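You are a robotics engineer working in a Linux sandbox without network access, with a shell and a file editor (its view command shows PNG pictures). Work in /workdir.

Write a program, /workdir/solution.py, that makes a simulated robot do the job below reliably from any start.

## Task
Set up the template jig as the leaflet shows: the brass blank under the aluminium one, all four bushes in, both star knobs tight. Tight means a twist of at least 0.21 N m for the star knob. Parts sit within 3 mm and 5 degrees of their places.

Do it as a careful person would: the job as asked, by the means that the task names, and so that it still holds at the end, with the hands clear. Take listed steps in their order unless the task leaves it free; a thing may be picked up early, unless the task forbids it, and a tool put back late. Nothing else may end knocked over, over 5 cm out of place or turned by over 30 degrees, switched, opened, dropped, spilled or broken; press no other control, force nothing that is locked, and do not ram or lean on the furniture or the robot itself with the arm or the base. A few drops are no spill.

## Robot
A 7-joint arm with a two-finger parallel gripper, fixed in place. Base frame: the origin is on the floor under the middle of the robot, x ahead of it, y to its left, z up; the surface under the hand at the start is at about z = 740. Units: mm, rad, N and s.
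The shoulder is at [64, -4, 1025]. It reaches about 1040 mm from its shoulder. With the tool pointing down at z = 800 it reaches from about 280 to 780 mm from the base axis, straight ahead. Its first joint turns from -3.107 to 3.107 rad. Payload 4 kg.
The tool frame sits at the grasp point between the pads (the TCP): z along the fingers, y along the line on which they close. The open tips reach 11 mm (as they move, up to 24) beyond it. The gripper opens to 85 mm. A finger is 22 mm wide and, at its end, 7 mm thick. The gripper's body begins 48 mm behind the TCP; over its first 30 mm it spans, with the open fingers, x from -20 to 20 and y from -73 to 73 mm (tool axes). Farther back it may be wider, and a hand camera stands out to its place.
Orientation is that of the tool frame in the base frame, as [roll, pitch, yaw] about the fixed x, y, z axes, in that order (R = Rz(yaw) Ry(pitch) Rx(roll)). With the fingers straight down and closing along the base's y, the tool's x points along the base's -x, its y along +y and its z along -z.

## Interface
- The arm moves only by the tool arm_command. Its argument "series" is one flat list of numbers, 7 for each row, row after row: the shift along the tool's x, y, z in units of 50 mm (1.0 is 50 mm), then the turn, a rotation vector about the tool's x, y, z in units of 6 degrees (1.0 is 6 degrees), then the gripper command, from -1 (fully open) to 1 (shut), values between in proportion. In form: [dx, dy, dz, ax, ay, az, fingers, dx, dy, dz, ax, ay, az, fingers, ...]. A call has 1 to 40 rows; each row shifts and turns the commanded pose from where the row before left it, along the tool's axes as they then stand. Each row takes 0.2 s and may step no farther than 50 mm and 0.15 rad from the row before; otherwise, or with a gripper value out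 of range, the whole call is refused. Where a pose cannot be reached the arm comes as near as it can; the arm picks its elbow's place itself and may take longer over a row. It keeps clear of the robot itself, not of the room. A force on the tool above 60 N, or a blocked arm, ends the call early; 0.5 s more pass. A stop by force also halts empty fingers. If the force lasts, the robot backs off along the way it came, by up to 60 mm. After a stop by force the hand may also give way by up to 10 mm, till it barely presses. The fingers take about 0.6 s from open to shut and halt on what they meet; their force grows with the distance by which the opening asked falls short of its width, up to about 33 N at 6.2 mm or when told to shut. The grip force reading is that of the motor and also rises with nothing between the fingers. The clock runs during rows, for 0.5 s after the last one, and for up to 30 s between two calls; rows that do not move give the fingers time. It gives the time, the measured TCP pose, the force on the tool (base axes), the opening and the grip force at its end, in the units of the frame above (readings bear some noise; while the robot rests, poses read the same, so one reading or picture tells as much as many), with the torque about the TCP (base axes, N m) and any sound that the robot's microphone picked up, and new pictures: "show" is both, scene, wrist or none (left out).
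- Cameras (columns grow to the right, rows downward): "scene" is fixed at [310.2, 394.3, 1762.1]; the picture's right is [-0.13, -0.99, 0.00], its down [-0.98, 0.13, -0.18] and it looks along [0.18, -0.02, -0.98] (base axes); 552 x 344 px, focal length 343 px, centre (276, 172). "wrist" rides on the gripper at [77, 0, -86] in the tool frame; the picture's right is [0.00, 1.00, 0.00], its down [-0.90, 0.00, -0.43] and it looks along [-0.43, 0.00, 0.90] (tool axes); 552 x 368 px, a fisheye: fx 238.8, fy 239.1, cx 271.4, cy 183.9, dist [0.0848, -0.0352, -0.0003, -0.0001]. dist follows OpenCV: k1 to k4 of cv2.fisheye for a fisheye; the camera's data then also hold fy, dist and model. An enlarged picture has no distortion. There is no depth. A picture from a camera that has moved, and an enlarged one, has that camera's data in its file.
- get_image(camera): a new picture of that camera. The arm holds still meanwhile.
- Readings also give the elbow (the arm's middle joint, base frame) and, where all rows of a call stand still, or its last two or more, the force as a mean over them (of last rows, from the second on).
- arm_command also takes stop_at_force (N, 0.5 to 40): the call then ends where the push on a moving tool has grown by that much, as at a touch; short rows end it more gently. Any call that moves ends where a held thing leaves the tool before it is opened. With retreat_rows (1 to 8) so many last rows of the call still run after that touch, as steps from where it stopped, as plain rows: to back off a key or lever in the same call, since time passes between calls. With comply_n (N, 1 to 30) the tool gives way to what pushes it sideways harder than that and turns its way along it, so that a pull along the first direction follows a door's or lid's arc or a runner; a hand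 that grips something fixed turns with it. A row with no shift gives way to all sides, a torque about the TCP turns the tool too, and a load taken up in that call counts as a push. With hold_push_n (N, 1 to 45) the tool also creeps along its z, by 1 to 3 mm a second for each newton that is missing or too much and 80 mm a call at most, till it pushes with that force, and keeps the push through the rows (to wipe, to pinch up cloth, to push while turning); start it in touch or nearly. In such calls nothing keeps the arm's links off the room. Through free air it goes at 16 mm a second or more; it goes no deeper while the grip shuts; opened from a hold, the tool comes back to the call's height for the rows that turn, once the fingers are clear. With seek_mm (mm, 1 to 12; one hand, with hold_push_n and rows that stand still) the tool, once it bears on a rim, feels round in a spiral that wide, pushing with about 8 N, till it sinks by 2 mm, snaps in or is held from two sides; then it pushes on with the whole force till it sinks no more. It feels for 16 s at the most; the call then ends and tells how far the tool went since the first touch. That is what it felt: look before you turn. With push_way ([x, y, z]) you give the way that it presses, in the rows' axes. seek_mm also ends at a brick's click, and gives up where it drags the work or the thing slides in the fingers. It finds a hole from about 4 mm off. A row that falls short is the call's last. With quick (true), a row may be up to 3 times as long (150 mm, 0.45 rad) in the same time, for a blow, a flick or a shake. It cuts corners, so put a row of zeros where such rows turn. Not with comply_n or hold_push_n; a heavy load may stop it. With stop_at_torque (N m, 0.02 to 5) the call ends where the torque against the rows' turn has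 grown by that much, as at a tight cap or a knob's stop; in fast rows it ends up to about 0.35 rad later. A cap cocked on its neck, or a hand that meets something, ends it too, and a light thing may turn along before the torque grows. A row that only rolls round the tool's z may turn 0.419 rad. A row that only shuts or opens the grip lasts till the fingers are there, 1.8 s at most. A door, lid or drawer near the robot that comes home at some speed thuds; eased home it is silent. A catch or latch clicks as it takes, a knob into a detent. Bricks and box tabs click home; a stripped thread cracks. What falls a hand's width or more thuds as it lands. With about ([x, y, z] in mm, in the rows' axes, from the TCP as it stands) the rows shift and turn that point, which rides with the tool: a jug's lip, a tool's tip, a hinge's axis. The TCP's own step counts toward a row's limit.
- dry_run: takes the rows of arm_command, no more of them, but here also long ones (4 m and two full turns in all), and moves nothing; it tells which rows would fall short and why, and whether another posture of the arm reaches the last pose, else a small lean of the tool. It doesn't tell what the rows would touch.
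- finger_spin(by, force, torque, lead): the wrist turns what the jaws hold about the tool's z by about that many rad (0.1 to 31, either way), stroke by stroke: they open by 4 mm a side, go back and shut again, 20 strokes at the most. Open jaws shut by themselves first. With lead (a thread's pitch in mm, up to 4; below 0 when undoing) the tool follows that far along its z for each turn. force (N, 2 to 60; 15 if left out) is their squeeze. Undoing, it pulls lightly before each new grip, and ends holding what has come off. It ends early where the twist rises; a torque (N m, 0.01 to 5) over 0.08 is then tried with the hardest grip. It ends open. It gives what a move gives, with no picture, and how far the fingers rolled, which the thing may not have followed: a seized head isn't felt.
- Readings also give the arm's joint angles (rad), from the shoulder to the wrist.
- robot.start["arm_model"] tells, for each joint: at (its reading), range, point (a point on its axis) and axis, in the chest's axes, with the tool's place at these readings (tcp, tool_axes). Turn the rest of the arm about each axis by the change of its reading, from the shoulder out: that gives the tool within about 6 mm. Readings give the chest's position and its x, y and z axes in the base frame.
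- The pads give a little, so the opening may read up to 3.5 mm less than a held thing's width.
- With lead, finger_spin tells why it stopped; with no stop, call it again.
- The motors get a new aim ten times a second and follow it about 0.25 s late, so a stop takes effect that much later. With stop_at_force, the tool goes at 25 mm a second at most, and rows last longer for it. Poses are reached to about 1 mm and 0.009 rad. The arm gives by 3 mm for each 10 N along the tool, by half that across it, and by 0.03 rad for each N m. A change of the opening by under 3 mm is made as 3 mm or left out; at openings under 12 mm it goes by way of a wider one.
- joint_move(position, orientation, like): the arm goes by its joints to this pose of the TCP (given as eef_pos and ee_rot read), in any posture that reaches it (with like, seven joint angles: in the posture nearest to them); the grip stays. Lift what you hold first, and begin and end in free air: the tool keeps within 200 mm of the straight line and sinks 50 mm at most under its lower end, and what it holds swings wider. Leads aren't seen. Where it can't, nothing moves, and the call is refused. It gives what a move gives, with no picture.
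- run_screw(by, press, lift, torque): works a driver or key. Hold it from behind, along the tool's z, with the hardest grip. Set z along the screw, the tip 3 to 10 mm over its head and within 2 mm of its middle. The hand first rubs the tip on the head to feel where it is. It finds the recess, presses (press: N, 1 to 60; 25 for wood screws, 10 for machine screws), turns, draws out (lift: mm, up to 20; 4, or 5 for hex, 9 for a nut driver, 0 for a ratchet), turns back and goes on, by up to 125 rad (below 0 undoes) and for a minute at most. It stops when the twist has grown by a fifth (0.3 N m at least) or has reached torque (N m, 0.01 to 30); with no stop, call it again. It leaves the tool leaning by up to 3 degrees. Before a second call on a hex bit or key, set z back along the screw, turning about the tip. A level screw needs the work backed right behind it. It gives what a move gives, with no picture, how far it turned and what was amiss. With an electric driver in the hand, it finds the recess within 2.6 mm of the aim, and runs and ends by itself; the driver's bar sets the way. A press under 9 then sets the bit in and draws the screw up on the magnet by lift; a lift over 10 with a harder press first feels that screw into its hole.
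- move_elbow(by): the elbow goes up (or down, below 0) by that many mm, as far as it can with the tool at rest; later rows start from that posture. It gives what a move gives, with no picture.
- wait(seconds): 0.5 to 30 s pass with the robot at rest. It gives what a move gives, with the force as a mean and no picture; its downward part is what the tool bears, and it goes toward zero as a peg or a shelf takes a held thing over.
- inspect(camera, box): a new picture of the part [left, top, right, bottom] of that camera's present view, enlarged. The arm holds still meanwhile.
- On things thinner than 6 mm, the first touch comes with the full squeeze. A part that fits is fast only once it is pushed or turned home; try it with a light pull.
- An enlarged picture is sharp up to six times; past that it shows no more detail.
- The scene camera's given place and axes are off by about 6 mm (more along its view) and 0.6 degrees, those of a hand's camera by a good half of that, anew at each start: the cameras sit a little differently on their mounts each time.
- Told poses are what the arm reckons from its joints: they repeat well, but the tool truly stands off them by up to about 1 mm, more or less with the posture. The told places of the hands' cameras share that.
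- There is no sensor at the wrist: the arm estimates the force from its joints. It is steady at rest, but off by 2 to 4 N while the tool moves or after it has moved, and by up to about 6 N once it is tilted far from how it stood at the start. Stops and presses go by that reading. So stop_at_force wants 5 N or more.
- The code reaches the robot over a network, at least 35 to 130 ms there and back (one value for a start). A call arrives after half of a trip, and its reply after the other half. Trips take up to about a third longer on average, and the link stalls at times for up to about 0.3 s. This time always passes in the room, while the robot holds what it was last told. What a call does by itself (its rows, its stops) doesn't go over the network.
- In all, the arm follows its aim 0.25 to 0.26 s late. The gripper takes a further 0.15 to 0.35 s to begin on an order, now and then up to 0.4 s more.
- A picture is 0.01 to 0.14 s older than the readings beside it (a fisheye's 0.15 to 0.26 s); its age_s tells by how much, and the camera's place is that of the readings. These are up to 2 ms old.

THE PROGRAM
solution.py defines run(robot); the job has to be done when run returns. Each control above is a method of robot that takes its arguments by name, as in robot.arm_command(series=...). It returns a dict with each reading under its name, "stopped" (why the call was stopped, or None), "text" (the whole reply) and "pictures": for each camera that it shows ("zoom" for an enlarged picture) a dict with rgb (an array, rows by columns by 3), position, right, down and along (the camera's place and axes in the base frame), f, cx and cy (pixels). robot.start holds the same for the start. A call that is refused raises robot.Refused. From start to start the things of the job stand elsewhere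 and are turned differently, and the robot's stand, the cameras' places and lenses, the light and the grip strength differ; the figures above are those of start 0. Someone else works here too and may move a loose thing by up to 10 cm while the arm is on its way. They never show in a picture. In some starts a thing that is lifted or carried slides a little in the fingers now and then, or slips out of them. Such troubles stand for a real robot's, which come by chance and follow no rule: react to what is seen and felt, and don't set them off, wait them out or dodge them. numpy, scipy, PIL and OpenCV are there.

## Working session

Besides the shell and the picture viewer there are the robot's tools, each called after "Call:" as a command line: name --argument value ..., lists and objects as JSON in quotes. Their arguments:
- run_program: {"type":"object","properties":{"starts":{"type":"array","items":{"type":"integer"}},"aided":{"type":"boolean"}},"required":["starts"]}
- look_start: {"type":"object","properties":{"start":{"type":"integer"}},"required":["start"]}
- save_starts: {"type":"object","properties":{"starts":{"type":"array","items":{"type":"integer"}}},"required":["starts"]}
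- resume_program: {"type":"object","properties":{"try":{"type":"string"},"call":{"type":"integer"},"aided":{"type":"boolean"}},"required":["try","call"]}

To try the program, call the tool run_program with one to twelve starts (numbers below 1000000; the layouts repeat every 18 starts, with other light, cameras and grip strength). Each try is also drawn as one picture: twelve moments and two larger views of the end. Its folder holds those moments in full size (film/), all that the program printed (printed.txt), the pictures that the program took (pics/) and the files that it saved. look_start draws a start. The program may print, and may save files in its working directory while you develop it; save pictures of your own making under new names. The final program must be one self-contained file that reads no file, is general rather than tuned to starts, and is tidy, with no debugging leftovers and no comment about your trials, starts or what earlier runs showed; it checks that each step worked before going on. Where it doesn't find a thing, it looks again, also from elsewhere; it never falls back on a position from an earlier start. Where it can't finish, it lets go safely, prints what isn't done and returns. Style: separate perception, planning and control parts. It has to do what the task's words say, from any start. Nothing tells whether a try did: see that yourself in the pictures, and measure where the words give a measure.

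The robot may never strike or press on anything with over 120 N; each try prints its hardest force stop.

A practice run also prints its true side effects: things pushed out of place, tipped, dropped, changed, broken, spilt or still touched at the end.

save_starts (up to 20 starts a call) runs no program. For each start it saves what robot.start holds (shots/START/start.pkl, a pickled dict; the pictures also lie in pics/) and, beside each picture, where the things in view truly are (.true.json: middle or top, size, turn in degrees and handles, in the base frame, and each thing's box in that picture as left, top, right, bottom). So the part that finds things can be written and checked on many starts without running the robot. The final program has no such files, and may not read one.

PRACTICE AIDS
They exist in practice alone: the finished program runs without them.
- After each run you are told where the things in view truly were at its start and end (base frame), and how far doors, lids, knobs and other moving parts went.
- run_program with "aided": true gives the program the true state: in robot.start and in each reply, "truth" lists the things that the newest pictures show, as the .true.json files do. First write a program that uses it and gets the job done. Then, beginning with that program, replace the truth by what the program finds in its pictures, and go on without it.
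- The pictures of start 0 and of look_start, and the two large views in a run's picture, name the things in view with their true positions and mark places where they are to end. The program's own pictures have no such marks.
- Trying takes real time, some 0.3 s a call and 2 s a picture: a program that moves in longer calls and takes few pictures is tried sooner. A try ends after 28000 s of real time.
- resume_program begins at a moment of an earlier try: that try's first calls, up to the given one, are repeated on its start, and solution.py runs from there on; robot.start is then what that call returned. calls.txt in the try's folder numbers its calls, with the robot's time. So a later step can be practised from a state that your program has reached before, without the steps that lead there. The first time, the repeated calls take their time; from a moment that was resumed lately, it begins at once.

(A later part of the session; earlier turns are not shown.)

View /workdir/dev/a.png

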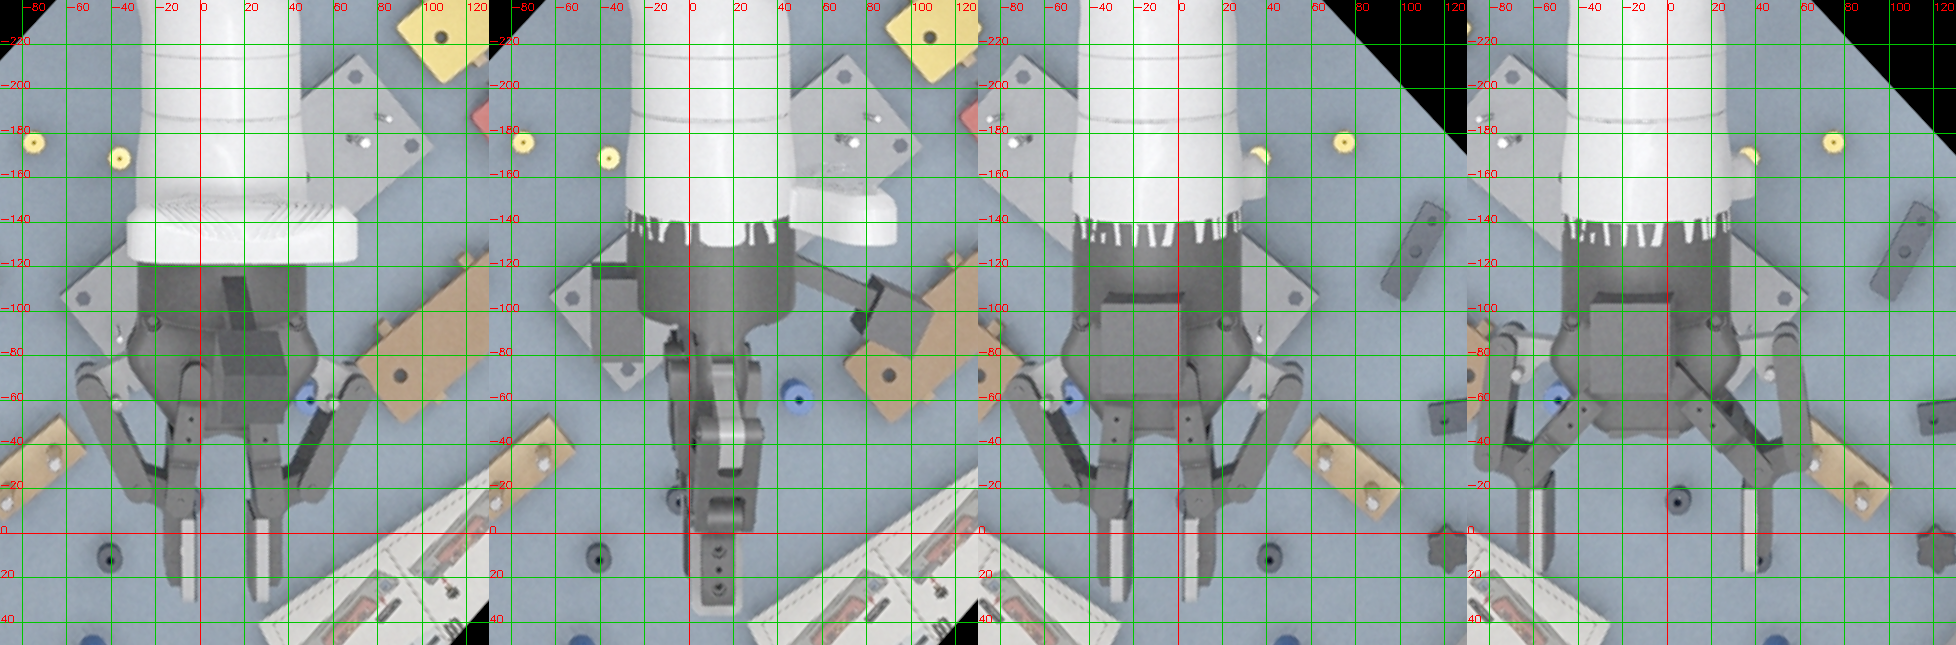

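```bash
cd /workdir; ls; ls dev runs shots | head -80; cat dev/lib.py; cat dev/geo.py
```

```text
dev
pics
runs
shots
solution.py
start0
dev:
a.png
b.png
exp1.py
exp2.py
exp3.py
geo.py
lib.py
m_scene0.png
m_scene1.png
m_wrist0.png
m_wrist1.png
mo.py
mont.py
pnp.pkl
show.py
t1.py
t2.py
t3.py
t4.py

runs:
002_start1
003_start6
004_start0
005_start0
006_start0
007_start16
008_start16
009_start16
010_start16
011_start1
011_start2
011_start4
011_start5
011_start6
011_start8
012_start4

shots:
0
1
10
11
12
13
14
15
16
17
2
3
4
5
6
7
8
9
import numpy as np, pickle
from scipy.spatial.transform import Rotation as Rot
np.set_printoptions(precision=2,suppress=True,linewidth=200)
def Rm(rpy): return Rot.from_euler('xyz', rpy).as_matrix()
def wrap(a): return (a+np.pi)%(2*np.pi)-np.pi
def ori(h,pitch=0.0):
    """tool x heads to h; pitch>0 swings the fingers toward the camera's side"""
    return Rm([np.pi,0,h])@Rot.from_euler('y',pitch).as_matrix()
def split(R):
    z=R[:,2]; ax=np.cross([0,0,-1.],z); s=np.linalg.norm(ax)
    lean=ax*(np.arctan2(s,-z[2])/s if s>1e-9 else 0)
    R0=Rot.from_rotvec(-lean).as_matrix()@R
    return np.arctan2(R0[1,0],R0[0,0]),lean
def az(p): return np.arctan2(p[1],p[0]-60)
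CAM=np.array([76.8,-.3,-87.4]); ALONG=np.array([-0.43,0,0.903])
LOG=[]
class Arm:
    def __init__(s, robot):
        s.r=robot; s.last=robot.start; s.g=-1.0
    @property
    def p(s): return np.array(s.last['eef_pos'],float)
    @property
    def R(s): return Rm(s.last['ee_rot'])
    def home(s,p,h):
        s.last=s.r.joint_move(position=list(map(float,p)),orientation=list(Rot.from_matrix(ori(h)).as_euler('xyz')),like=[az(p),0.5,0,1.5,0,1.1,wrap(az(p)-h)])
    def go(s,p,R=None,g=None,step=45,still=0,**kw):
        if g is not None: s.g=g
        p0,R0=s.p,s.R; p=np.array(p,float); R=R0 if R is None else R
        h0,l0=split(R0); h1,l1=split(R)
        h0=az(p0)+wrap(h0-az(p0)); h1=az(p)+wrap(h1-az(p))
        n=max(1,int(np.ceil(max(np.linalg.norm(p-p0)/step,(abs(h1-h0)+np.linalg.norm(l1-l0))/0.14))))
        rows=[];Rp=R0
        for i in range(1,n+1):
            t=i/n; Ri=Rot.from_rotvec(l0+(l1-l0)*t).as_matrix()@ori(h0+(h1-h0)*t)
            rows.append(list(Rp.T@(p-p0)/n/50)+list(Rot.from_matrix(Rp.T@Ri).as_rotvec()/np.radians(6))+[s.g]); Rp=Ri
        rows+=[[0]*6+[s.g]]*still
        for i in range(0,len(rows),40):
            s.last=s.r.arm_command(series=[float(v) for r in rows[i:i+40] for v in r],**kw)
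            if s.last['stopped']: break
        return s.last
    def grip(s,w):
        s.g=float(np.clip(1-2*w/85,-1,1)); s.last=s.r.arm_command(series=[0]*6+[s.g]); return s.last
def proj(pic,P):
    d=np.array(P,float)-pic['position']
    x,y,z=d@pic['right'],d@pic['down'],d@pic['along']
    if 'dist' not in pic: return pic['cx']+pic['f']*x/z, pic['cy']+pic['f']*y/z
    r=np.hypot(x,y); th=np.arctan2(r,z); k=pic['dist']
    td=th*(1+k[0]*th**2+k[1]*th**4+k[2]*th**6+k[3]*th**8)
    return pic['cx']+pic['f']*td*x/r, pic['cy']+pic['fy']*td*y/r
def save():
    pickle.dump(LOG,open('log.pkl','wb'))
WP=dict(f=238.8,fy=239.1,cx=271.4,cy=183.9,dist=[0.0848,-0.0352,-0.0003,-0.0001])
def zoom(robot,a,P,w,tag=''):
    pic=dict(WP); P=np.array(P,float)
    R=a.R; pic['position']=a.p+R@CAM; pic['along']=R@ALONG; pic['right']=R@np.array([0,1,0.]); pic['down']=np.cross(pic['along'],pic['right'])
    u,v=proj(pic,P); h=min(270,max(46,w*239/np.linalg.norm(P-pic['position'])/2))
    u=np.clip(u,h,552-h); v=np.clip(v,h/1.5,368-h/1.5)
    r=robot.inspect(camera='wrist', box=[int(u-h),int(v-h/1.5),int(u+h),int(v+h/1.5)])
    LOG.append(dict(tag=tag,P=P,state={k:v for k,v in a.last.items() if k not in('pictures','text')},pic=r['pictures']['zoom'],truth=r.get('truth')))
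    return r
def brief(r,tag=''):
    print(tag,r['t'],r['eef_pos'],r['ee_rot'],'F',r['force'],'T',r['ft_torque'],'op',r['opening'],r['grasp_force'],r['stopped'],{k:v for k,v in r.items() if k not in ('t','eef_pos','ee_rot','force','ft_torque','opening','grasp_force','stopped','text','pictures','truth','joint angles','elbow','chest position','chest axes') and not k.startswith('joints allow')} or '')
import sys; sys.path.insert(0,'/workdir/dev')
from lib import *
import cv2
from scipy.optimize import least_squares
from scipy.ndimage import map_coordinates
MOUNT_R=np.array([[0,1,0],[-0.903,0,-0.43],[-0.43,0,0.903]]).T; MOUNT_R/=np.linalg.norm(MOUNT_R,axis=0)
class V:
    def __init__(s,e,mode='cam'):
        s.e=e; p=e['pic']; s.rgb=p['rgb']; s.f,s.cx,s.cy=p['f'],p['cx'],p['cy']
        s.tp=np.array(e['state']['eef_pos']); s.tR=Rm(e['state']['ee_rot'])
        Rc=Rot.from_matrix(np.array([p['right'],p['down'],p['along']]).T).as_matrix()
        if mode=='cam': s.R0=Rc; s.c0=np.array(p['position'])
        elif mode=='tool': s.R0=s.tR@MOUNT_R; s.c0=s.tp+s.tR@CAM
        else: s.R0=Rc; s.c0=s.tp+Rc@MOUNT_R.T@CAM
        s.img=cv2.GaussianBlur(np.sqrt(s.rgb.astype(np.float32)+10),(0,0),0.9)
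        s.set(np.zeros(7))
    def set(s,d):
        s.R=s.R0@Rot.from_rotvec(d[3:6]).as_matrix(); s.c=s.c0+s.R0@MOUNT_R.T@d[:3]; s.k=1+d[6]
    def proj(s,P):
        q=(P-s.c)@s.R
        return np.stack([s.cx+s.k*s.f*q[...,0]/q[...,2],s.cy+s.k*s.f*q[...,1]/q[...,2]],-1)
    def ray(s,uv,z):
        d=s.R@np.array([(uv[0]-s.cx)/s.f/s.k,(uv[1]-s.cy)/s.f/s.k,1]); return s.c+d*(z-s.c[2])/d[2]
    def top(s,c,half,z,res):
        g=np.arange(-half,half,res); X,Y=np.meshgrid(c[0]+g,c[1]-g)
        uv=s.proj(np.stack([X,Y,np.full_like(X,z)],-1)).astype(np.float32)
        return cv2.remap(s.rgb,uv[...,0],uv[...,1],cv2.INTER_LINEAR)
    def edges(s,P,T,L):
        uv=s.proj(P); t=s.proj(P+0.01*T)-uv; t/=np.linalg.norm(t,axis=1,keepdims=True); n=np.stack([-t[:,1],t[:,0]],1)
        k=np.arange(-L-1,L+1.1,0.5); q=(uv[:,None]+k[None,:,None]*n[:,None]).astype(np.float32)
        prof=sum(cv2.remap(s.img,q[...,0]+j*t[:,:1].astype(np.float32),q[...,1]+j*t[:,1:].astype(np.float32),cv2.INTER_CUBIC,borderMode=cv2.BORDER_REPLICATE) for j in(-1,0,1))/3
        g=np.linalg.norm(prof[:,2:]-prof[:,:-2],axis=2); k=k[1:-1]
        i=np.argmax((g*np.exp(-0.5*(k/L)**2))[:,1:-1],1)+1; r=np.arange(len(i))
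        a,b,c=g[r,i-1],g[r,i],g[r,i+1]
        off=k[i]+0.5*np.clip(0.5*(a-c)/np.minimum(a-2*b+c,-1e-6),-1,1)
        h,w=s.rgb.shape[:2]
        ok=(b>0.12)&(b>=a)&(b>=c)&(uv[:,0]>L+2)&(uv[:,0]<w-L-3)&(uv[:,1]>L+2)&(uv[:,1]<h-L-3)
        return uv+off[:,None]*n,n,ok
def circ(c,r,n=32):
    a=np.arange(n)*2*np.pi/n; z=0*a
    return np.array(c)+r*np.stack([np.cos(a),np.sin(a),z],1),np.stack([-np.sin(a),np.cos(a),z],1)
def seg(a,b,n=16,m=0.1):
    a,b=np.array(a,float),np.array(b,float); t=np.linspace(m,1-m,n)[:,None]
    return a+t*(b-a),np.tile((b-a)/np.linalg.norm(b-a),(n,1))
def poly(vs,n,m=0.1): return cat([seg(vs[i-1],vs[i],n,m) for i in range(len(vs))])
def rect(l,w,z,n=16,x0=0): return poly([(x0-l,-w,z),(x0+l,-w,z),(x0+l,w,z),(x0-l,w,z)],n,0.15)
def cat(l): return np.vstack([a for a,b in l]),np.vstack([b for a,b in l])
def place(m,x,y,z,yaw):
    R=Rot.from_euler('z',yaw).as_matrix(); return m[0]@R.T+[x,y,z],m[1]@R.T
def fit(views,model,par,Ls,fixed=()):
    keys=[k for k in par if k not in fixed]
    def cal(p): return np.array([p.get(k,0) for k in('tx','ty','tz','rx','ry','rz','k')])
    for L in Ls:
        obs=[]
        for v in views:
            v.set(cal(par)); obs.append(v.edges(*model(par,v),L))
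        def res(x,sp=False):
            p=dict(par); p.update(zip(keys,x)); out=[]
            for v,(q,n,ok) in zip(views,obs):
                v.set(cal(p)); out.append((((v.proj(model(p,v)[0])-q)*n).sum(1))[ok])
            return out if sp else np.concatenate(out+[(x-x0)*1e-2])
        x0=np.array([par[k] for k in keys],float)
        r=least_squares(res,x0,loss='cauchy',f_scale=max(0.7,L/5),x_scale='jac',max_nfev=12); par.update(zip(keys,r.x))
    print({k:round(float(par[k]),4 if k[0]=='r' and len(k)==2 or k in('k','yaw') else 2) for k in keys}); print(' med px',[round(float(np.median(abs(o))),2) for o in res(r.x,True)])
    return par
def draw(views,model,par,out,n=3,sc=1):
    ims=[]
    for v in views:
        im=cv2.resize(v.rgb[...,::-1],None,fx=sc,fy=sc)
        for u in v.proj(model(par,v)[0]): cv2.circle(im,tuple(np.clip(((u+.5)*sc-.5)*16,-1e6,1e6).astype(int)),12,(0,255,0),-1,cv2.LINE_AA,4)
        ims.append(im)
    tile(ims,out,n)
def tile(ims,out,n):
    H=max(i.shape[0] for i in ims);W=max(i.shape[1] for i in ims)
    ims=[np.pad(i,((0,H-i.shape[0]),(0,W-i.shape[1]),(0,0))) for i in ims]
    while len(ims)%n: ims.append(np.zeros_like(ims[0]))
    cv2.imwrite(out,np.vstack([np.hstack(ims[i*n:i*n+n]) for i in range(len(ims)//n)]))
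```

```bash
cd /workdir; cat dev/exp2.py; cat dev/t2.py; cat dev/show.py dev/mo.py; cat shots/16/*.true.json | head -150
```

```text
import time
def tip(w): return 11+np.sqrt(57.15**2-(w/2-5.1)**2)-43.2
def things(t):
    if isinstance(t,dict): t=t.get('things',[x for v in t.values() if isinstance(v,dict) for x in v.get('things',[])])
    return t
def run(robot):
    a=Arm(robot); T=things(robot.start['truth']); t0=time.time()
    a.home(a.p,az(a.p))
    T=things(robot.get_image(camera='scene')['truth'])+T
    for name,w,depth in [('brass blank',56,7),('drill bush',18,8),('star knob',29,12),('strap clamp',22,8),('locating pin',10,16),('heel spacer',22,12)]:
        c=[t for t in T if name in t['name'] and np.hypot(t['centre'][0]-60,t['centre'][1])<690]
        if not c: continue
        t=c[0]; src=np.array(t['centre'][:2]+[t['foot_top_z'][1]])
        h=np.radians(t['yaw']); h+=np.pi*round(wrap(az(src)-h)/np.pi)
        R=ori(h); p=src+[0,0,tip(w)-depth]
        a.go(p+[0,0,70],R,g=1-2*(w+14)/85); a.go(p,R,step=25); r=a.grip(0); w0=r['opening']; p=a.p
        def rel():
            r=zoom(robot,a,a.p+[0,0,-15],60 if w<50 else 150,name)
            u=min((u for u in things(r['truth']) if name in u['name']),key=lambda u:np.linalg.norm(u['centre']-a.p),default=None)
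            return None if u is None else (a.R.T@(u['centre']-a.p),u['tilt'])
        r=a.go(p+[0,0,70],R); o1=r['opening']; s1=r['stopped']
        r=a.go(p+[0,0,90]-200*np.array([np.cos(az(p)+1.2),np.sin(az(p)+1.2),0]),R); o2=r['opening']; s2=r['stopped']
        r=a.go(p+[0,0,70],R,still=2)
        print(name,'op',w0,o1,o2,r['opening'],s1 or '',s2 or '',r['stopped'] or '',r.get('sound',''),'was',R.T@(t['centre']-p),'is',rel())
        a.go(p+[0,0,2],R,step=25); a.grip(w+14); a.go(p+[0,0,70],R)
    print('real',time.time()-t0); save()
from geo import *
L=pickle.load(open('runs/009_start16/log.pkl','rb'))
def hexa(x,y,z,r): 
    a=np.arange(6)*np.pi/3+np.pi/2
    return poly(np.stack([x+r*np.cos(a),y+r*np.sin(a),z+0*a],1),3,0.25)
def base(p,v=None):
    m=[rect(p['l'],p['w'],0,30)]
    for s in(-1,1):
        m+=[circ((s*p['a'],0,0),p['r']),circ((s*p['s'],0,p['hs']),p['rs']),circ((s*p['g'],0,p['hg']),p['rg'],16)]
        m+=[hexa(s*p['hx'],t*p['hy'],p['hz'],p['hr']) for t in(-1,1)]
    return place(cat(m),500,260,752,np.pi/2)
G=dict(l=145,w=45,a=53,r=5.2,s=100,hs=46.7,rs=3,g=126,hg=34.7,rg=1.8,hx=132.2,hy=33.1,hz=0.8,hr=6.15)
vs=[V(e,'cam') for e in L]
D=np.zeros((len(L),7))
def single(v,d,Ls):
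    for l in Ls:
        v.set(d); P,T=base(G); q,n,ok=v.edges(P,T,l)
        def res(x):
            v.set(np.r_[x,0]); return np.r_[((v.proj(P)-q)*n).sum(1)[ok],(x[:3]-[-3.5,-.5,6.8])/1,(x[3:]-.003)*300]
        d=np.r_[least_squares(res,d[:6],loss='soft_l1',f_scale=max(0.5,l/4),x_scale=[1,1,1,.005,.005,.005]).x,0]
    v.set(d); r=res(d[:6])[:-6]; return d,np.mean(abs(r)<1),np.median(abs(r))
rng=np.random.default_rng(0)
for i,v in enumerate(vs):
    c=[single(v,np.r_[rng.normal(size=3)*1.2+[-3.5,-.5,6.8],.004,.002,.004,0],[12,8,6,4,3]) for k in range(6)]
    D[i],a,b=max(c,key=lambda t:t[1]); print(i,v.e['tag'],D[i,:3],(D[i,3:6]*1000),round(a,2),round(b,2))
keys=[k for k in G if k!='s']
for it in range(1):
    obs=[]
    for v,d in zip(vs,D): v.set(d); obs.append(v.edges(*base(G),3))
    def res(x):
        g=dict(G); g.update(zip(keys,x)); P=base(g)[0]; out=[]
        for v,d,(q,n,ok) in zip(vs,x[len(keys):].reshape(-1,6),obs):
            v.set(np.r_[d,0]); out+=[((v.proj(P)-q)*n).sum(1)[ok],(d[:3]-[-3.5,-.5,6.8])/5,(d[3:]-.003)*100]
        return np.concatenate(out)
    x=least_squares(res,np.r_[[G[k] for k in keys],D[:,:6].ravel()],loss='cauchy',f_scale=0.5,x_scale='jac',max_nfev=15).x
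    G.update(zip(keys,x)); D[:,:6]=x[len(keys):].reshape(-1,6)
    print({k:round(float(G[k]),2) for k in G},np.median(abs(res(x))))
for v,d in zip(vs,D): v.set(d)
pickle.dump([(v.R,v.c) for v in vs],open('dev/pnp.pkl','wb'))
for mode in['cam','tool','mix']:
    us=[V(e,mode) for e in L]
    def res(x):
        out=[]
        for u,v in zip(us,vs):
            u.set(np.r_[x[:6],0]); Rw=Rot.from_rotvec(x[9:12]).as_matrix(); P=u.e['P']
            # where the aim point appears, and the turn
            a=(P-v.c)@v.R; b=(Rw@(P-[500,260,752])+[500,260,752]+x[6:9]-u.c)@u.R
            out.append(np.r_[v.R@(a-b),Rot.from_matrix((Rw@v.R)@u.R.T).as_rotvec()*100])
        return np.array(out)
    x=least_squares(lambda x:res(x).ravel(),np.zeros(12)).x
    print(mode,x[:3],x[3:6]*1000,x[6:9],x[9:]*1000,'rms',res(x).std(0))
    if mode=='cam': print(res(x))
import sys,pickle,cv2,numpy as np
sys.path.insert(0,'/workdir/dev')
from geo import tile
L=pickle.load(open(sys.argv[1],'rb')); sz=int(sys.argv[2]); n=int(sys.argv[3]); keys=sys.argv[4:]
ims=[]
for i,e in enumerate(L):
    if any(k==str(i) or (not k.isdigit() and k in e['tag']) for k in keys):
        im=e['pic']['rgb'][...,::-1]; im=cv2.resize(im,(sz,sz*im.shape[0]//im.shape[1]),interpolation=cv2.INTER_AREA)
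        cv2.putText(im,f"{i} {e['tag']}",(4,14),0,0.45,(0,255,255),1); ims.append(im)
tile(ims,'/workdir/dev/a.png',n)
import cv2,numpy as np,sys
def mo(fs,out,n=3,rot=False,size=(552,368)):
    ims=[cv2.resize(cv2.imread(f),size) for f in fs]
    if rot: ims=[i[::-1,::-1].copy() for i in ims]
    for i,f in zip(ims,fs): cv2.putText(i,f.split('/')[-1][:-4],(4,14),0,0.45,(0,255,255),1)
    while len(ims)%n: ims.append(np.zeros_like(ims[0]))
    cv2.imwrite(out,np.vstack([np.hstack(ims[i*n:i*n+n]) for i in range(len(ims)//n)]))
if __name__=='__main__':
    mo(sys.argv[3:],sys.argv[1],int(sys.argv[2]))cat: 'shots/16/*.true.json': No such file or directory
```

```bash
cd /workdir; find shots/16 runs/010_start16 -type f | head -30; ls pics | head; python3 - <<'E'
import json,glob,pickle
f=glob.glob('shots/16/**/*scene*.true.json',recursive=True); print(f)
d=json.load(open(f[0]))
print(type(d), d.keys() if isinstance(d,dict) else len(d))
th=d['things'] if isinstance(d,dict) else d
for t in th: print(json.dumps(t)[:330])
s=pickle.load(open('shots/16/start.pkl','rb'))
for k,v in s.items():
    if k=='pictures':
        for c,p in v.items(): print(c,{a:(b if a!='rgb' else b.shape) for a,b in p.items()})
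    elif k!='text': print(k,v)
E
```

```text
shots/16/start.pkl
shots/16/pics/000_wrist.true.json
shots/16/pics/000_scene.png
shots/16/pics/000_wrist.json
shots/16/pics/000_scene.json
shots/16/pics/000_scene.true.json
shots/16/pics/000_wrist.png
runs/010_start16/film/02_44s.png
runs/010_start16/film/11_491s.png
runs/010_start16/film/07_165s.png
runs/010_start16/film/05_111s.png
runs/010_start16/film/10_304s.png
runs/010_start16/film/08_205s.png
runs/010_start16/film/01_28s.png
runs/010_start16/film/03_70s.png
runs/010_start16/film/09_259s.png
runs/010_start16/film/06_141s.png
runs/010_start16/film/00_0s.png
runs/010_start16/film/04_93s.png
runs/010_start16/calls.txt
runs/010_start16/solution.py
runs/010_start16/printed.txt
runs/010_start16/pics/176_zoom.json
runs/010_start16/pics/050_zoom.json
runs/010_start16/pics/021_zoom.png
runs/010_start16/pics/199_zoom.png
runs/010_start16/pics/203_zoom.png
runs/010_start16/pics/080_zoom.png
runs/010_start16/pics/024_zoom.json
runs/010_start16/pics/054_zoom.json
['shots/16/pics/000_scene.true.json']
<class 'dict'> dict_keys(['time_s', 'things'])
{"name": "locating pin", "centre": [541.0, 522.0, 766.0], "size": [10.0, 10.0, 45.0], "yaw": -90.0, "tilt": 0, "foot_top_z": [744.0, 789.0], "box": [182, 132, 189, 140]}
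{"name": "locating pin", "centre": [541.0, 478.0, 766.0], "size": [10.0, 10.0, 45.0], "yaw": -90.0, "tilt": 0, "foot_top_z": [744.0, 789.0], "box": [199, 134, 205, 142]}
{"name": "brown backing board", "centre": [658.0, 190.0, 755.0], "size": [150.0, 56.0, 6.0], "yaw": -90.0, "tilt": 0, "foot_top_z": [752.0, 758.0], "box": [289, 101, 348, 130]}
{"name": "brass blank", "centre": [486.0, 5.0, 753.0], "size": [150.0, 56.0, 3.0], "yaw": -90.0, "tilt": 0, "foot_top_z": [752.0, 755.0], "box": [351, 174, 412, 205]}
{"name": "long aluminium blank", "centre": [658.0, 5.0, 753.0], "size": [150.0, 56.0, 3.0], "yaw": -90.0, "tilt": 0, "foot_top_z": [752.0, 755.0], "box": [359, 112, 418, 140]}
{"name": "red drill template", "centre": [572.0, 5.0, 756.0], "size": [150.0, 56.0, 8.0], "yaw": -90.0, "tilt": 0, "foot_top_z": [752.0, 760.0], "box": [355, 142, 416, 170]}
{"name": "large drill bush", "centre": [343.0, 496.0, 749.0], "size": [19.0, 19.0, 18.0], "yaw": 140.0, "tilt": 0, "foot_top_z": [740.0, 758.0], "box": [176, 210, 184, 218]}
{"name": "small drill bush", "centre": [339.0, 407.0, 749.0], "size": [16.0, 16.0, 18.0], "yaw": 116.0, "tilt": 0, "foot_top_z": [740.0, 758.0], "box": [211, 218, 218, 225]}
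{"name": "small drill bush", "centre": [372.0, 171.0, 749.0], "size": [16.0, 16.0, 18.0], "yaw": 98.0, "tilt": 0, "foot_top_z": [740.0, 758.0], "box": [307, 220, 314, 227]}
{"name": "large drill bush", "centre": [643.0, 448.0, 749.0], "size": [19.0, 19.0, 18.0], "yaw": 4.0, "tilt": 0, "foot_top_z": [740.0, 758.0], "box": [218, 102, 226, 110]}
{"name": "blue heel spacer", "centre": [409.0, 313.0, 750.0], "size": [22.0, 22.0, 20.0], "yaw": 155.0, "tilt": 0, "foot_top_z": [740.0, 760.0], "box": [252, 195, 261, 205]}
{"name": "strap clamp", "centre": [714.0, 518.0, 745.0], "size": [74.0, 22.0, 10.0], "yaw": -172.0, "tilt": 0, "foot_top_z": [740.0, 750.0], "box": [197, 66, 207, 92]}
{"name": "blue heel spacer", "centre": [424.0, 255.0, 750.0], "size": [22.0, 22.0, 20.0], "yaw": -146.0, "tilt": 0, "foot_top_z": [740.0, 760.0], "box": [276, 193, 285, 203]}
{"name": "strap clamp", "centre": [546.0, 589.0, 745.0], "size": [74.0, 22.0, 10.0], "yaw": -150.0, "tilt": 0, "foot_top_z": [740.0, 750.0], "box": [155, 119, 171, 147]}
{"name": "star knob", "centre": [437.0, 178.0, 754.0], "size": [33.0, 29.0, 29.0], "yaw": -79.0, "tilt": 0, "foot_top_z": [740.0, 769.0], "box": [305, 191, 319, 203]}
{"name": "star knob", "centre": [634.0, 347.0, 754.0], "size": [33.0, 29.0, 29.0], "yaw": 72.0, "tilt": 0, "foot_top_z": [740.0, 769.0], "box": [253, 107, 264, 120]}
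stopped None
t 0.0
eef_pos [432.6, -12.0, 1093.4]
ee_rot [3.141, 0.004, 3.14]
force [0.0, 0.0, 0.0]
ft_torque [0.0, 0.0, 0.0]
opening 85.1
grasp_force 0.0
joint angles [2.08, -0.634, 1.391, 1.578, 0.627, 1.669, 2.482]
elbow [188.0, -207.8, 1367.0]
chest position [-0.2, -0.1, 1024.9]
chest axes [[1.0, 0.0, 0.0], [0.0, 1.0, 0.0], [0.0, 0.0, 1.0]]
scene {'position': array([ 251. ,  241.4, 1780.6]), 'right': array([ 0.161, -0.987,  0.   ]), 'down': array([-0.962 , -0.1569, -0.2233]), 'along': array([ 0.2204,  0.0359, -0.9747]), 'f': 417.1, 'cx': 276.0, 'cy': 172.0, 'age_s': 0.035, 'rgb': (344, 552, 3)}
wrist {'position': array([ 355. ,  -12.2, 1180.2]), 'right': array([1.9e-03, 1.0e+00, 1.0e-04]), 'down': array([ 0.9012, -0.0018,  0.4333]), 'along': array([ 4.333e-01, -8.000e-04, -9.013e-01]), 'f': 238.8, 'cx': 271.4, 'cy': 183.9, 'fy': 239.1, 'dist': array([ 0.0848, -0.0352, -0.0003, -0.0001]), 'model': 'fisheye', 'age_s': 0.213, 'rgb': (368, 552, 3)}
arm_model {'at': [2.08026, -0.63425, 1.39033, 1.57795, 0.62692, 1.66888, 2.48116], 'range': [[-3.05433, 3.05433], [-2.19911, 2.19911], [-3.05433, 3.05433], [0.03491, 2.53073], [-3.05433, 3.05433], [-2.04204, 2.04204], [-3.05433, 3.05433]], 'point': [[60.0, 0.0, -128.4], [64.7, 2.6, 0.0], [131.0, -103.1, 169.5], [188.4, -208.1, 342.7], [348.8, -77.1, 367.3], [432.0, -12.4, 378.0], [432.3, -12.1, 210.5]], 'axis': [[0.0, 0.0, 1.0], [-0.873, -0.4877, 0.0], [-0.289, 0.5173, -0.8055], [-0.5432, 0.6043, 0.5829], [-0.7862, -0.6097, -0.1006], [-0.6127, 0.7903, -0.001], [-0.0028, -0.0009, 1.0]], 'slides': [False, False, False, False, False, False, False], 'tcp': [432.7, -12.0, 68.5], 'tool_axes': [[-1.0, 0.001, -0.0028], [0.001, 1.0, 0.0009], [0.0028, 0.0009, -1.0]]}
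```

View /workdir/start0/pics/000_scene.png

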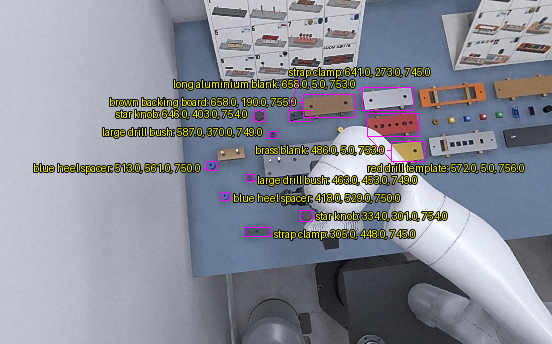

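View /workdir/dev/m_scene0.png

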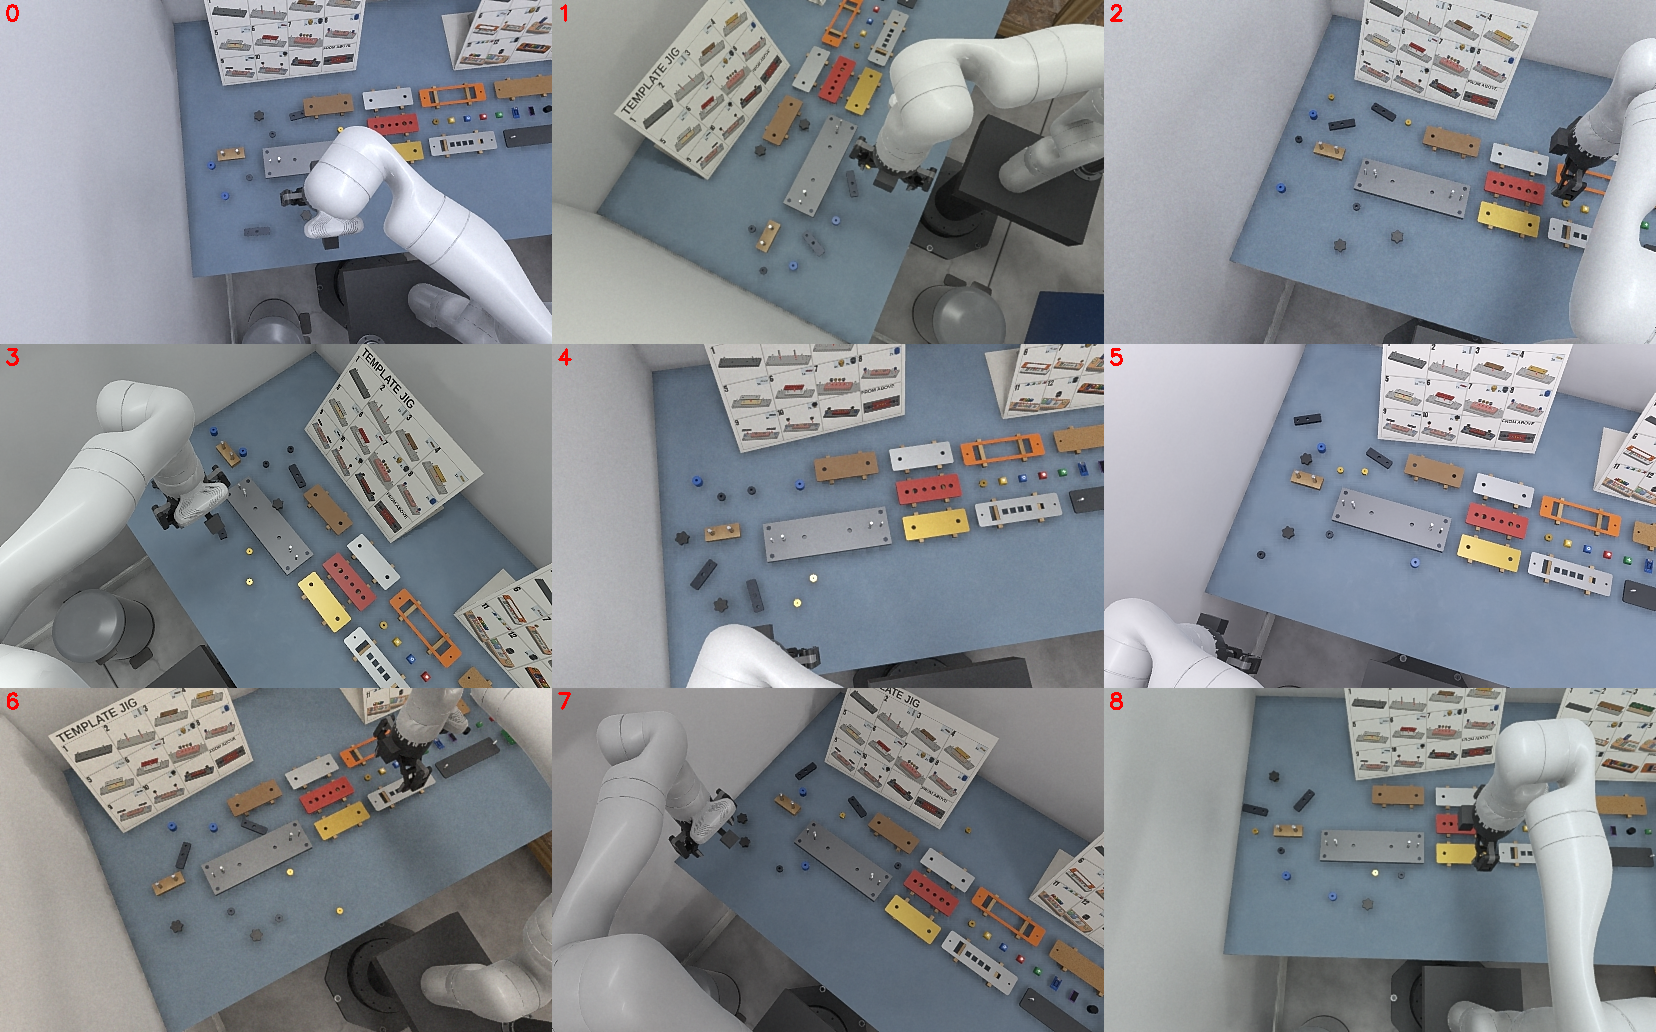

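View /workdir/dev/m_scene1.png

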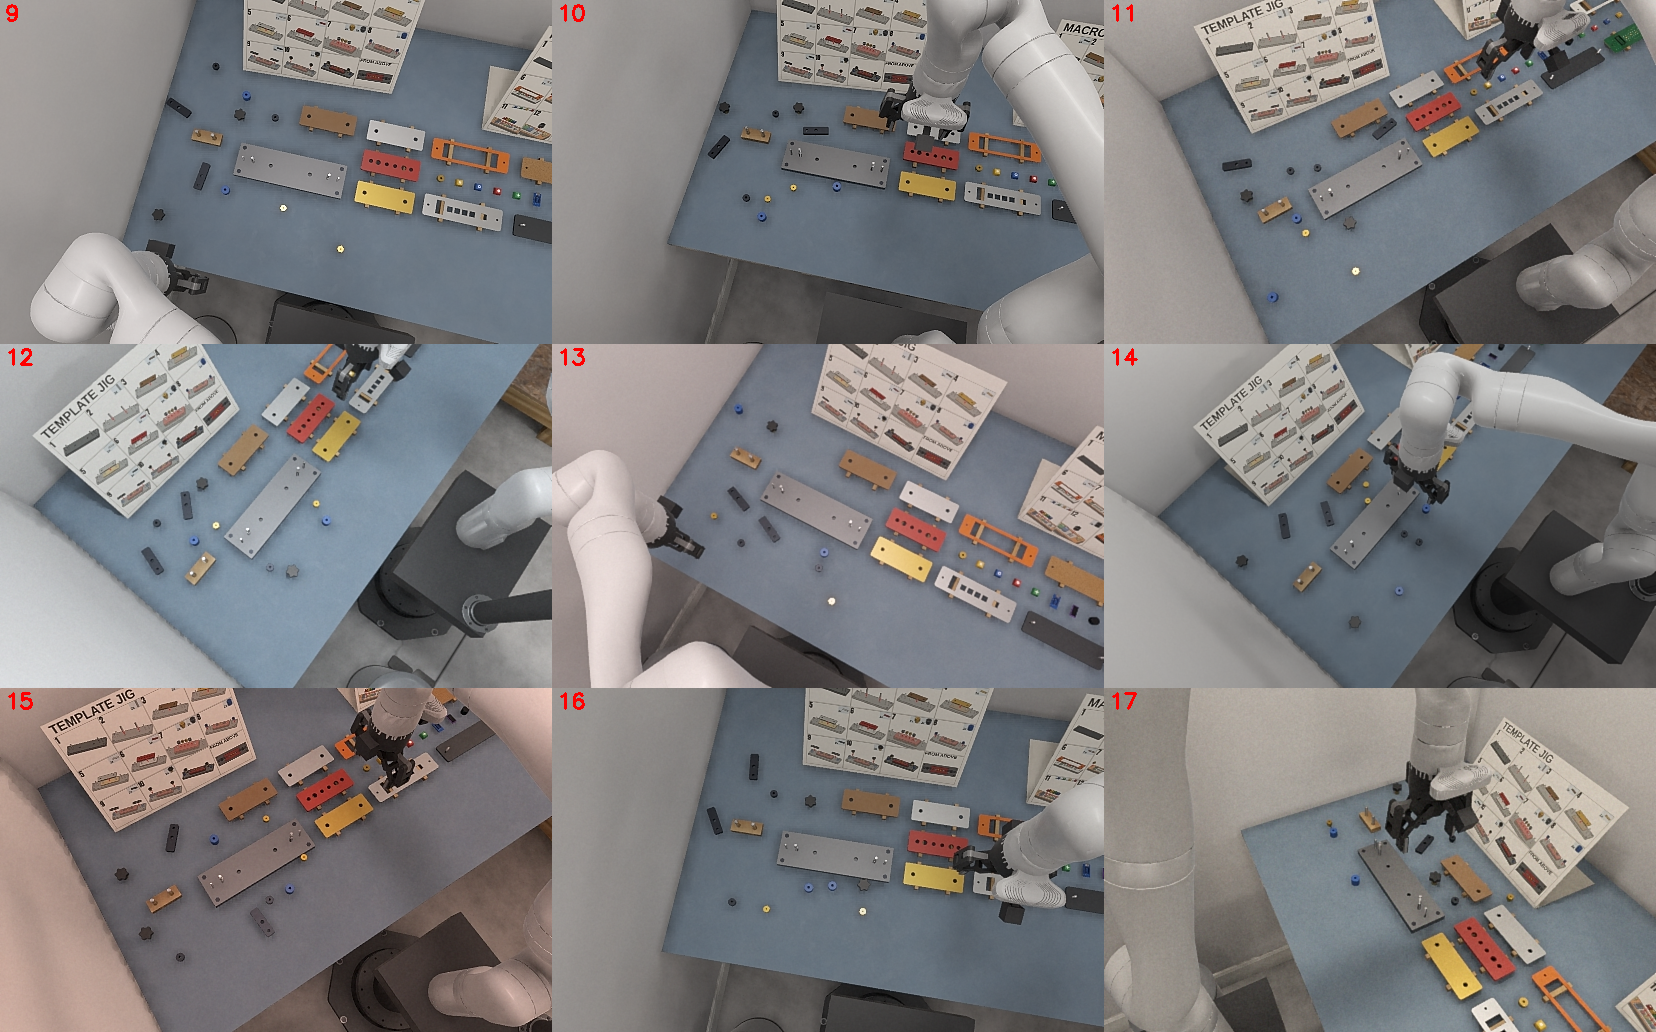

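```bash
cd /workdir; python3 - <<'E'
import pickle
L=pickle.load(open('runs/010_start16/log.pkl','rb'))
print([(i,e['tag']) for i,e in enumerate(L)])
E
sed -n '/^def run/,$p' runs/010_start16/solution.py; python3 dev/show.py runs/010_start16/log.pkl 320 5 hand
```

```text
[(0, 'pin1 pre'), (1, 'pin1 hand'), (2, 'pin1 over'), (3, 'pin1 done'), (4, 'pin2 pre'), (5, 'pin2 hand'), (6, 'pin2 over'), (7, 'pin2 done'), (8, 'board pre'), (9, 'board hand'), (10, 'board over'), (11, 'board done'), (12, 'brass pre'), (13, 'brass hand'), (14, 'brass over'), (15, 'brass done'), (16, 'alu pre'), (17, 'alu hand'), (18, 'alu over'), (19, 'alu done'), (20, 'templ pre'), (21, 'templ hand'), (22, 'templ over'), (23, 'templ done'), (24, 'large pre'), (25, 'large hand'), (26, 'large over'), (27, 'large done'), (28, 'small pre'), (29, 'small hand'), (30, 'small over'), (31, 'small done'), (32, 'small pre'), (33, 'small hand'), (34, 'small over'), (35, 'small done'), (36, 'large pre'), (37, 'large hand'), (38, 'large over'), (39, 'large done'), (40, 'spacer pre'), (41, 'spacer hand'), (42, 'spacer over'), (43, 'spacer done'), (44, 'spacer pre'), (45, 'spacer hand'), (46, 'spacer over'), (47, 'spacer done'), (48, 'clamp pre'), (49, 'clamp hand'), (50, 'clamp over'), (51, 'clamp done'), (52, 'knob pre'), (53, 'knob hand'), (54, 'knob over'), (55, 'knob done')]
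def run(robot):
    a=Arm(robot); H=np.pi/2
    a.home([450,250,950],0)
    try:
        job(robot,a,'pin1',[541,478,789],H,10,16,B(53,33),H,70)
        job(robot,a,'pin2',[541,522,789],H,10,16,B(-53,33),H,70,0.2)
        job(robot,a,'board',[658,190,758],H,56,6,B(0,6),H,170)
        job(robot,a,'brass',[486,5,755],H,56,7,B(0,9),H,170)
        job(robot,a,'alu',[658,5,755],H,56,7,B(0,12),H,170)
        job(robot,a,'templ',[572,5,760],H,56,10,B(0,20),H,170)
        job(robot,a,'large',[343,496,758],H,19,8,B(34,30),H,50)
        job(robot,a,'small',[372,171,758],0,16,8,B(11,30),H,50)
        job(robot,a,'small',[339,407,758],H,16,8,B(-11,30),H,50)
        job(robot,a,'large',[643,448,758],H,19,8,B(-34,30),H,50,0.25)
        job(robot,a,'spacer',[409,313,760],H,22,14,B(126,20),H,60)
        job(robot,a,'spacer',[424,255,760],H,22,14,B(-126,20),H,60)
        job(robot,a,'clamp',[546,589,750],np.radians(30),22,8,B(0-100,30),H,100,0.3)
        job(robot,a,'knob',[437,178,769],np.radians(-79+120),29,12,B(-100,30+29),H,60,knob=True)
    finally: save()
```

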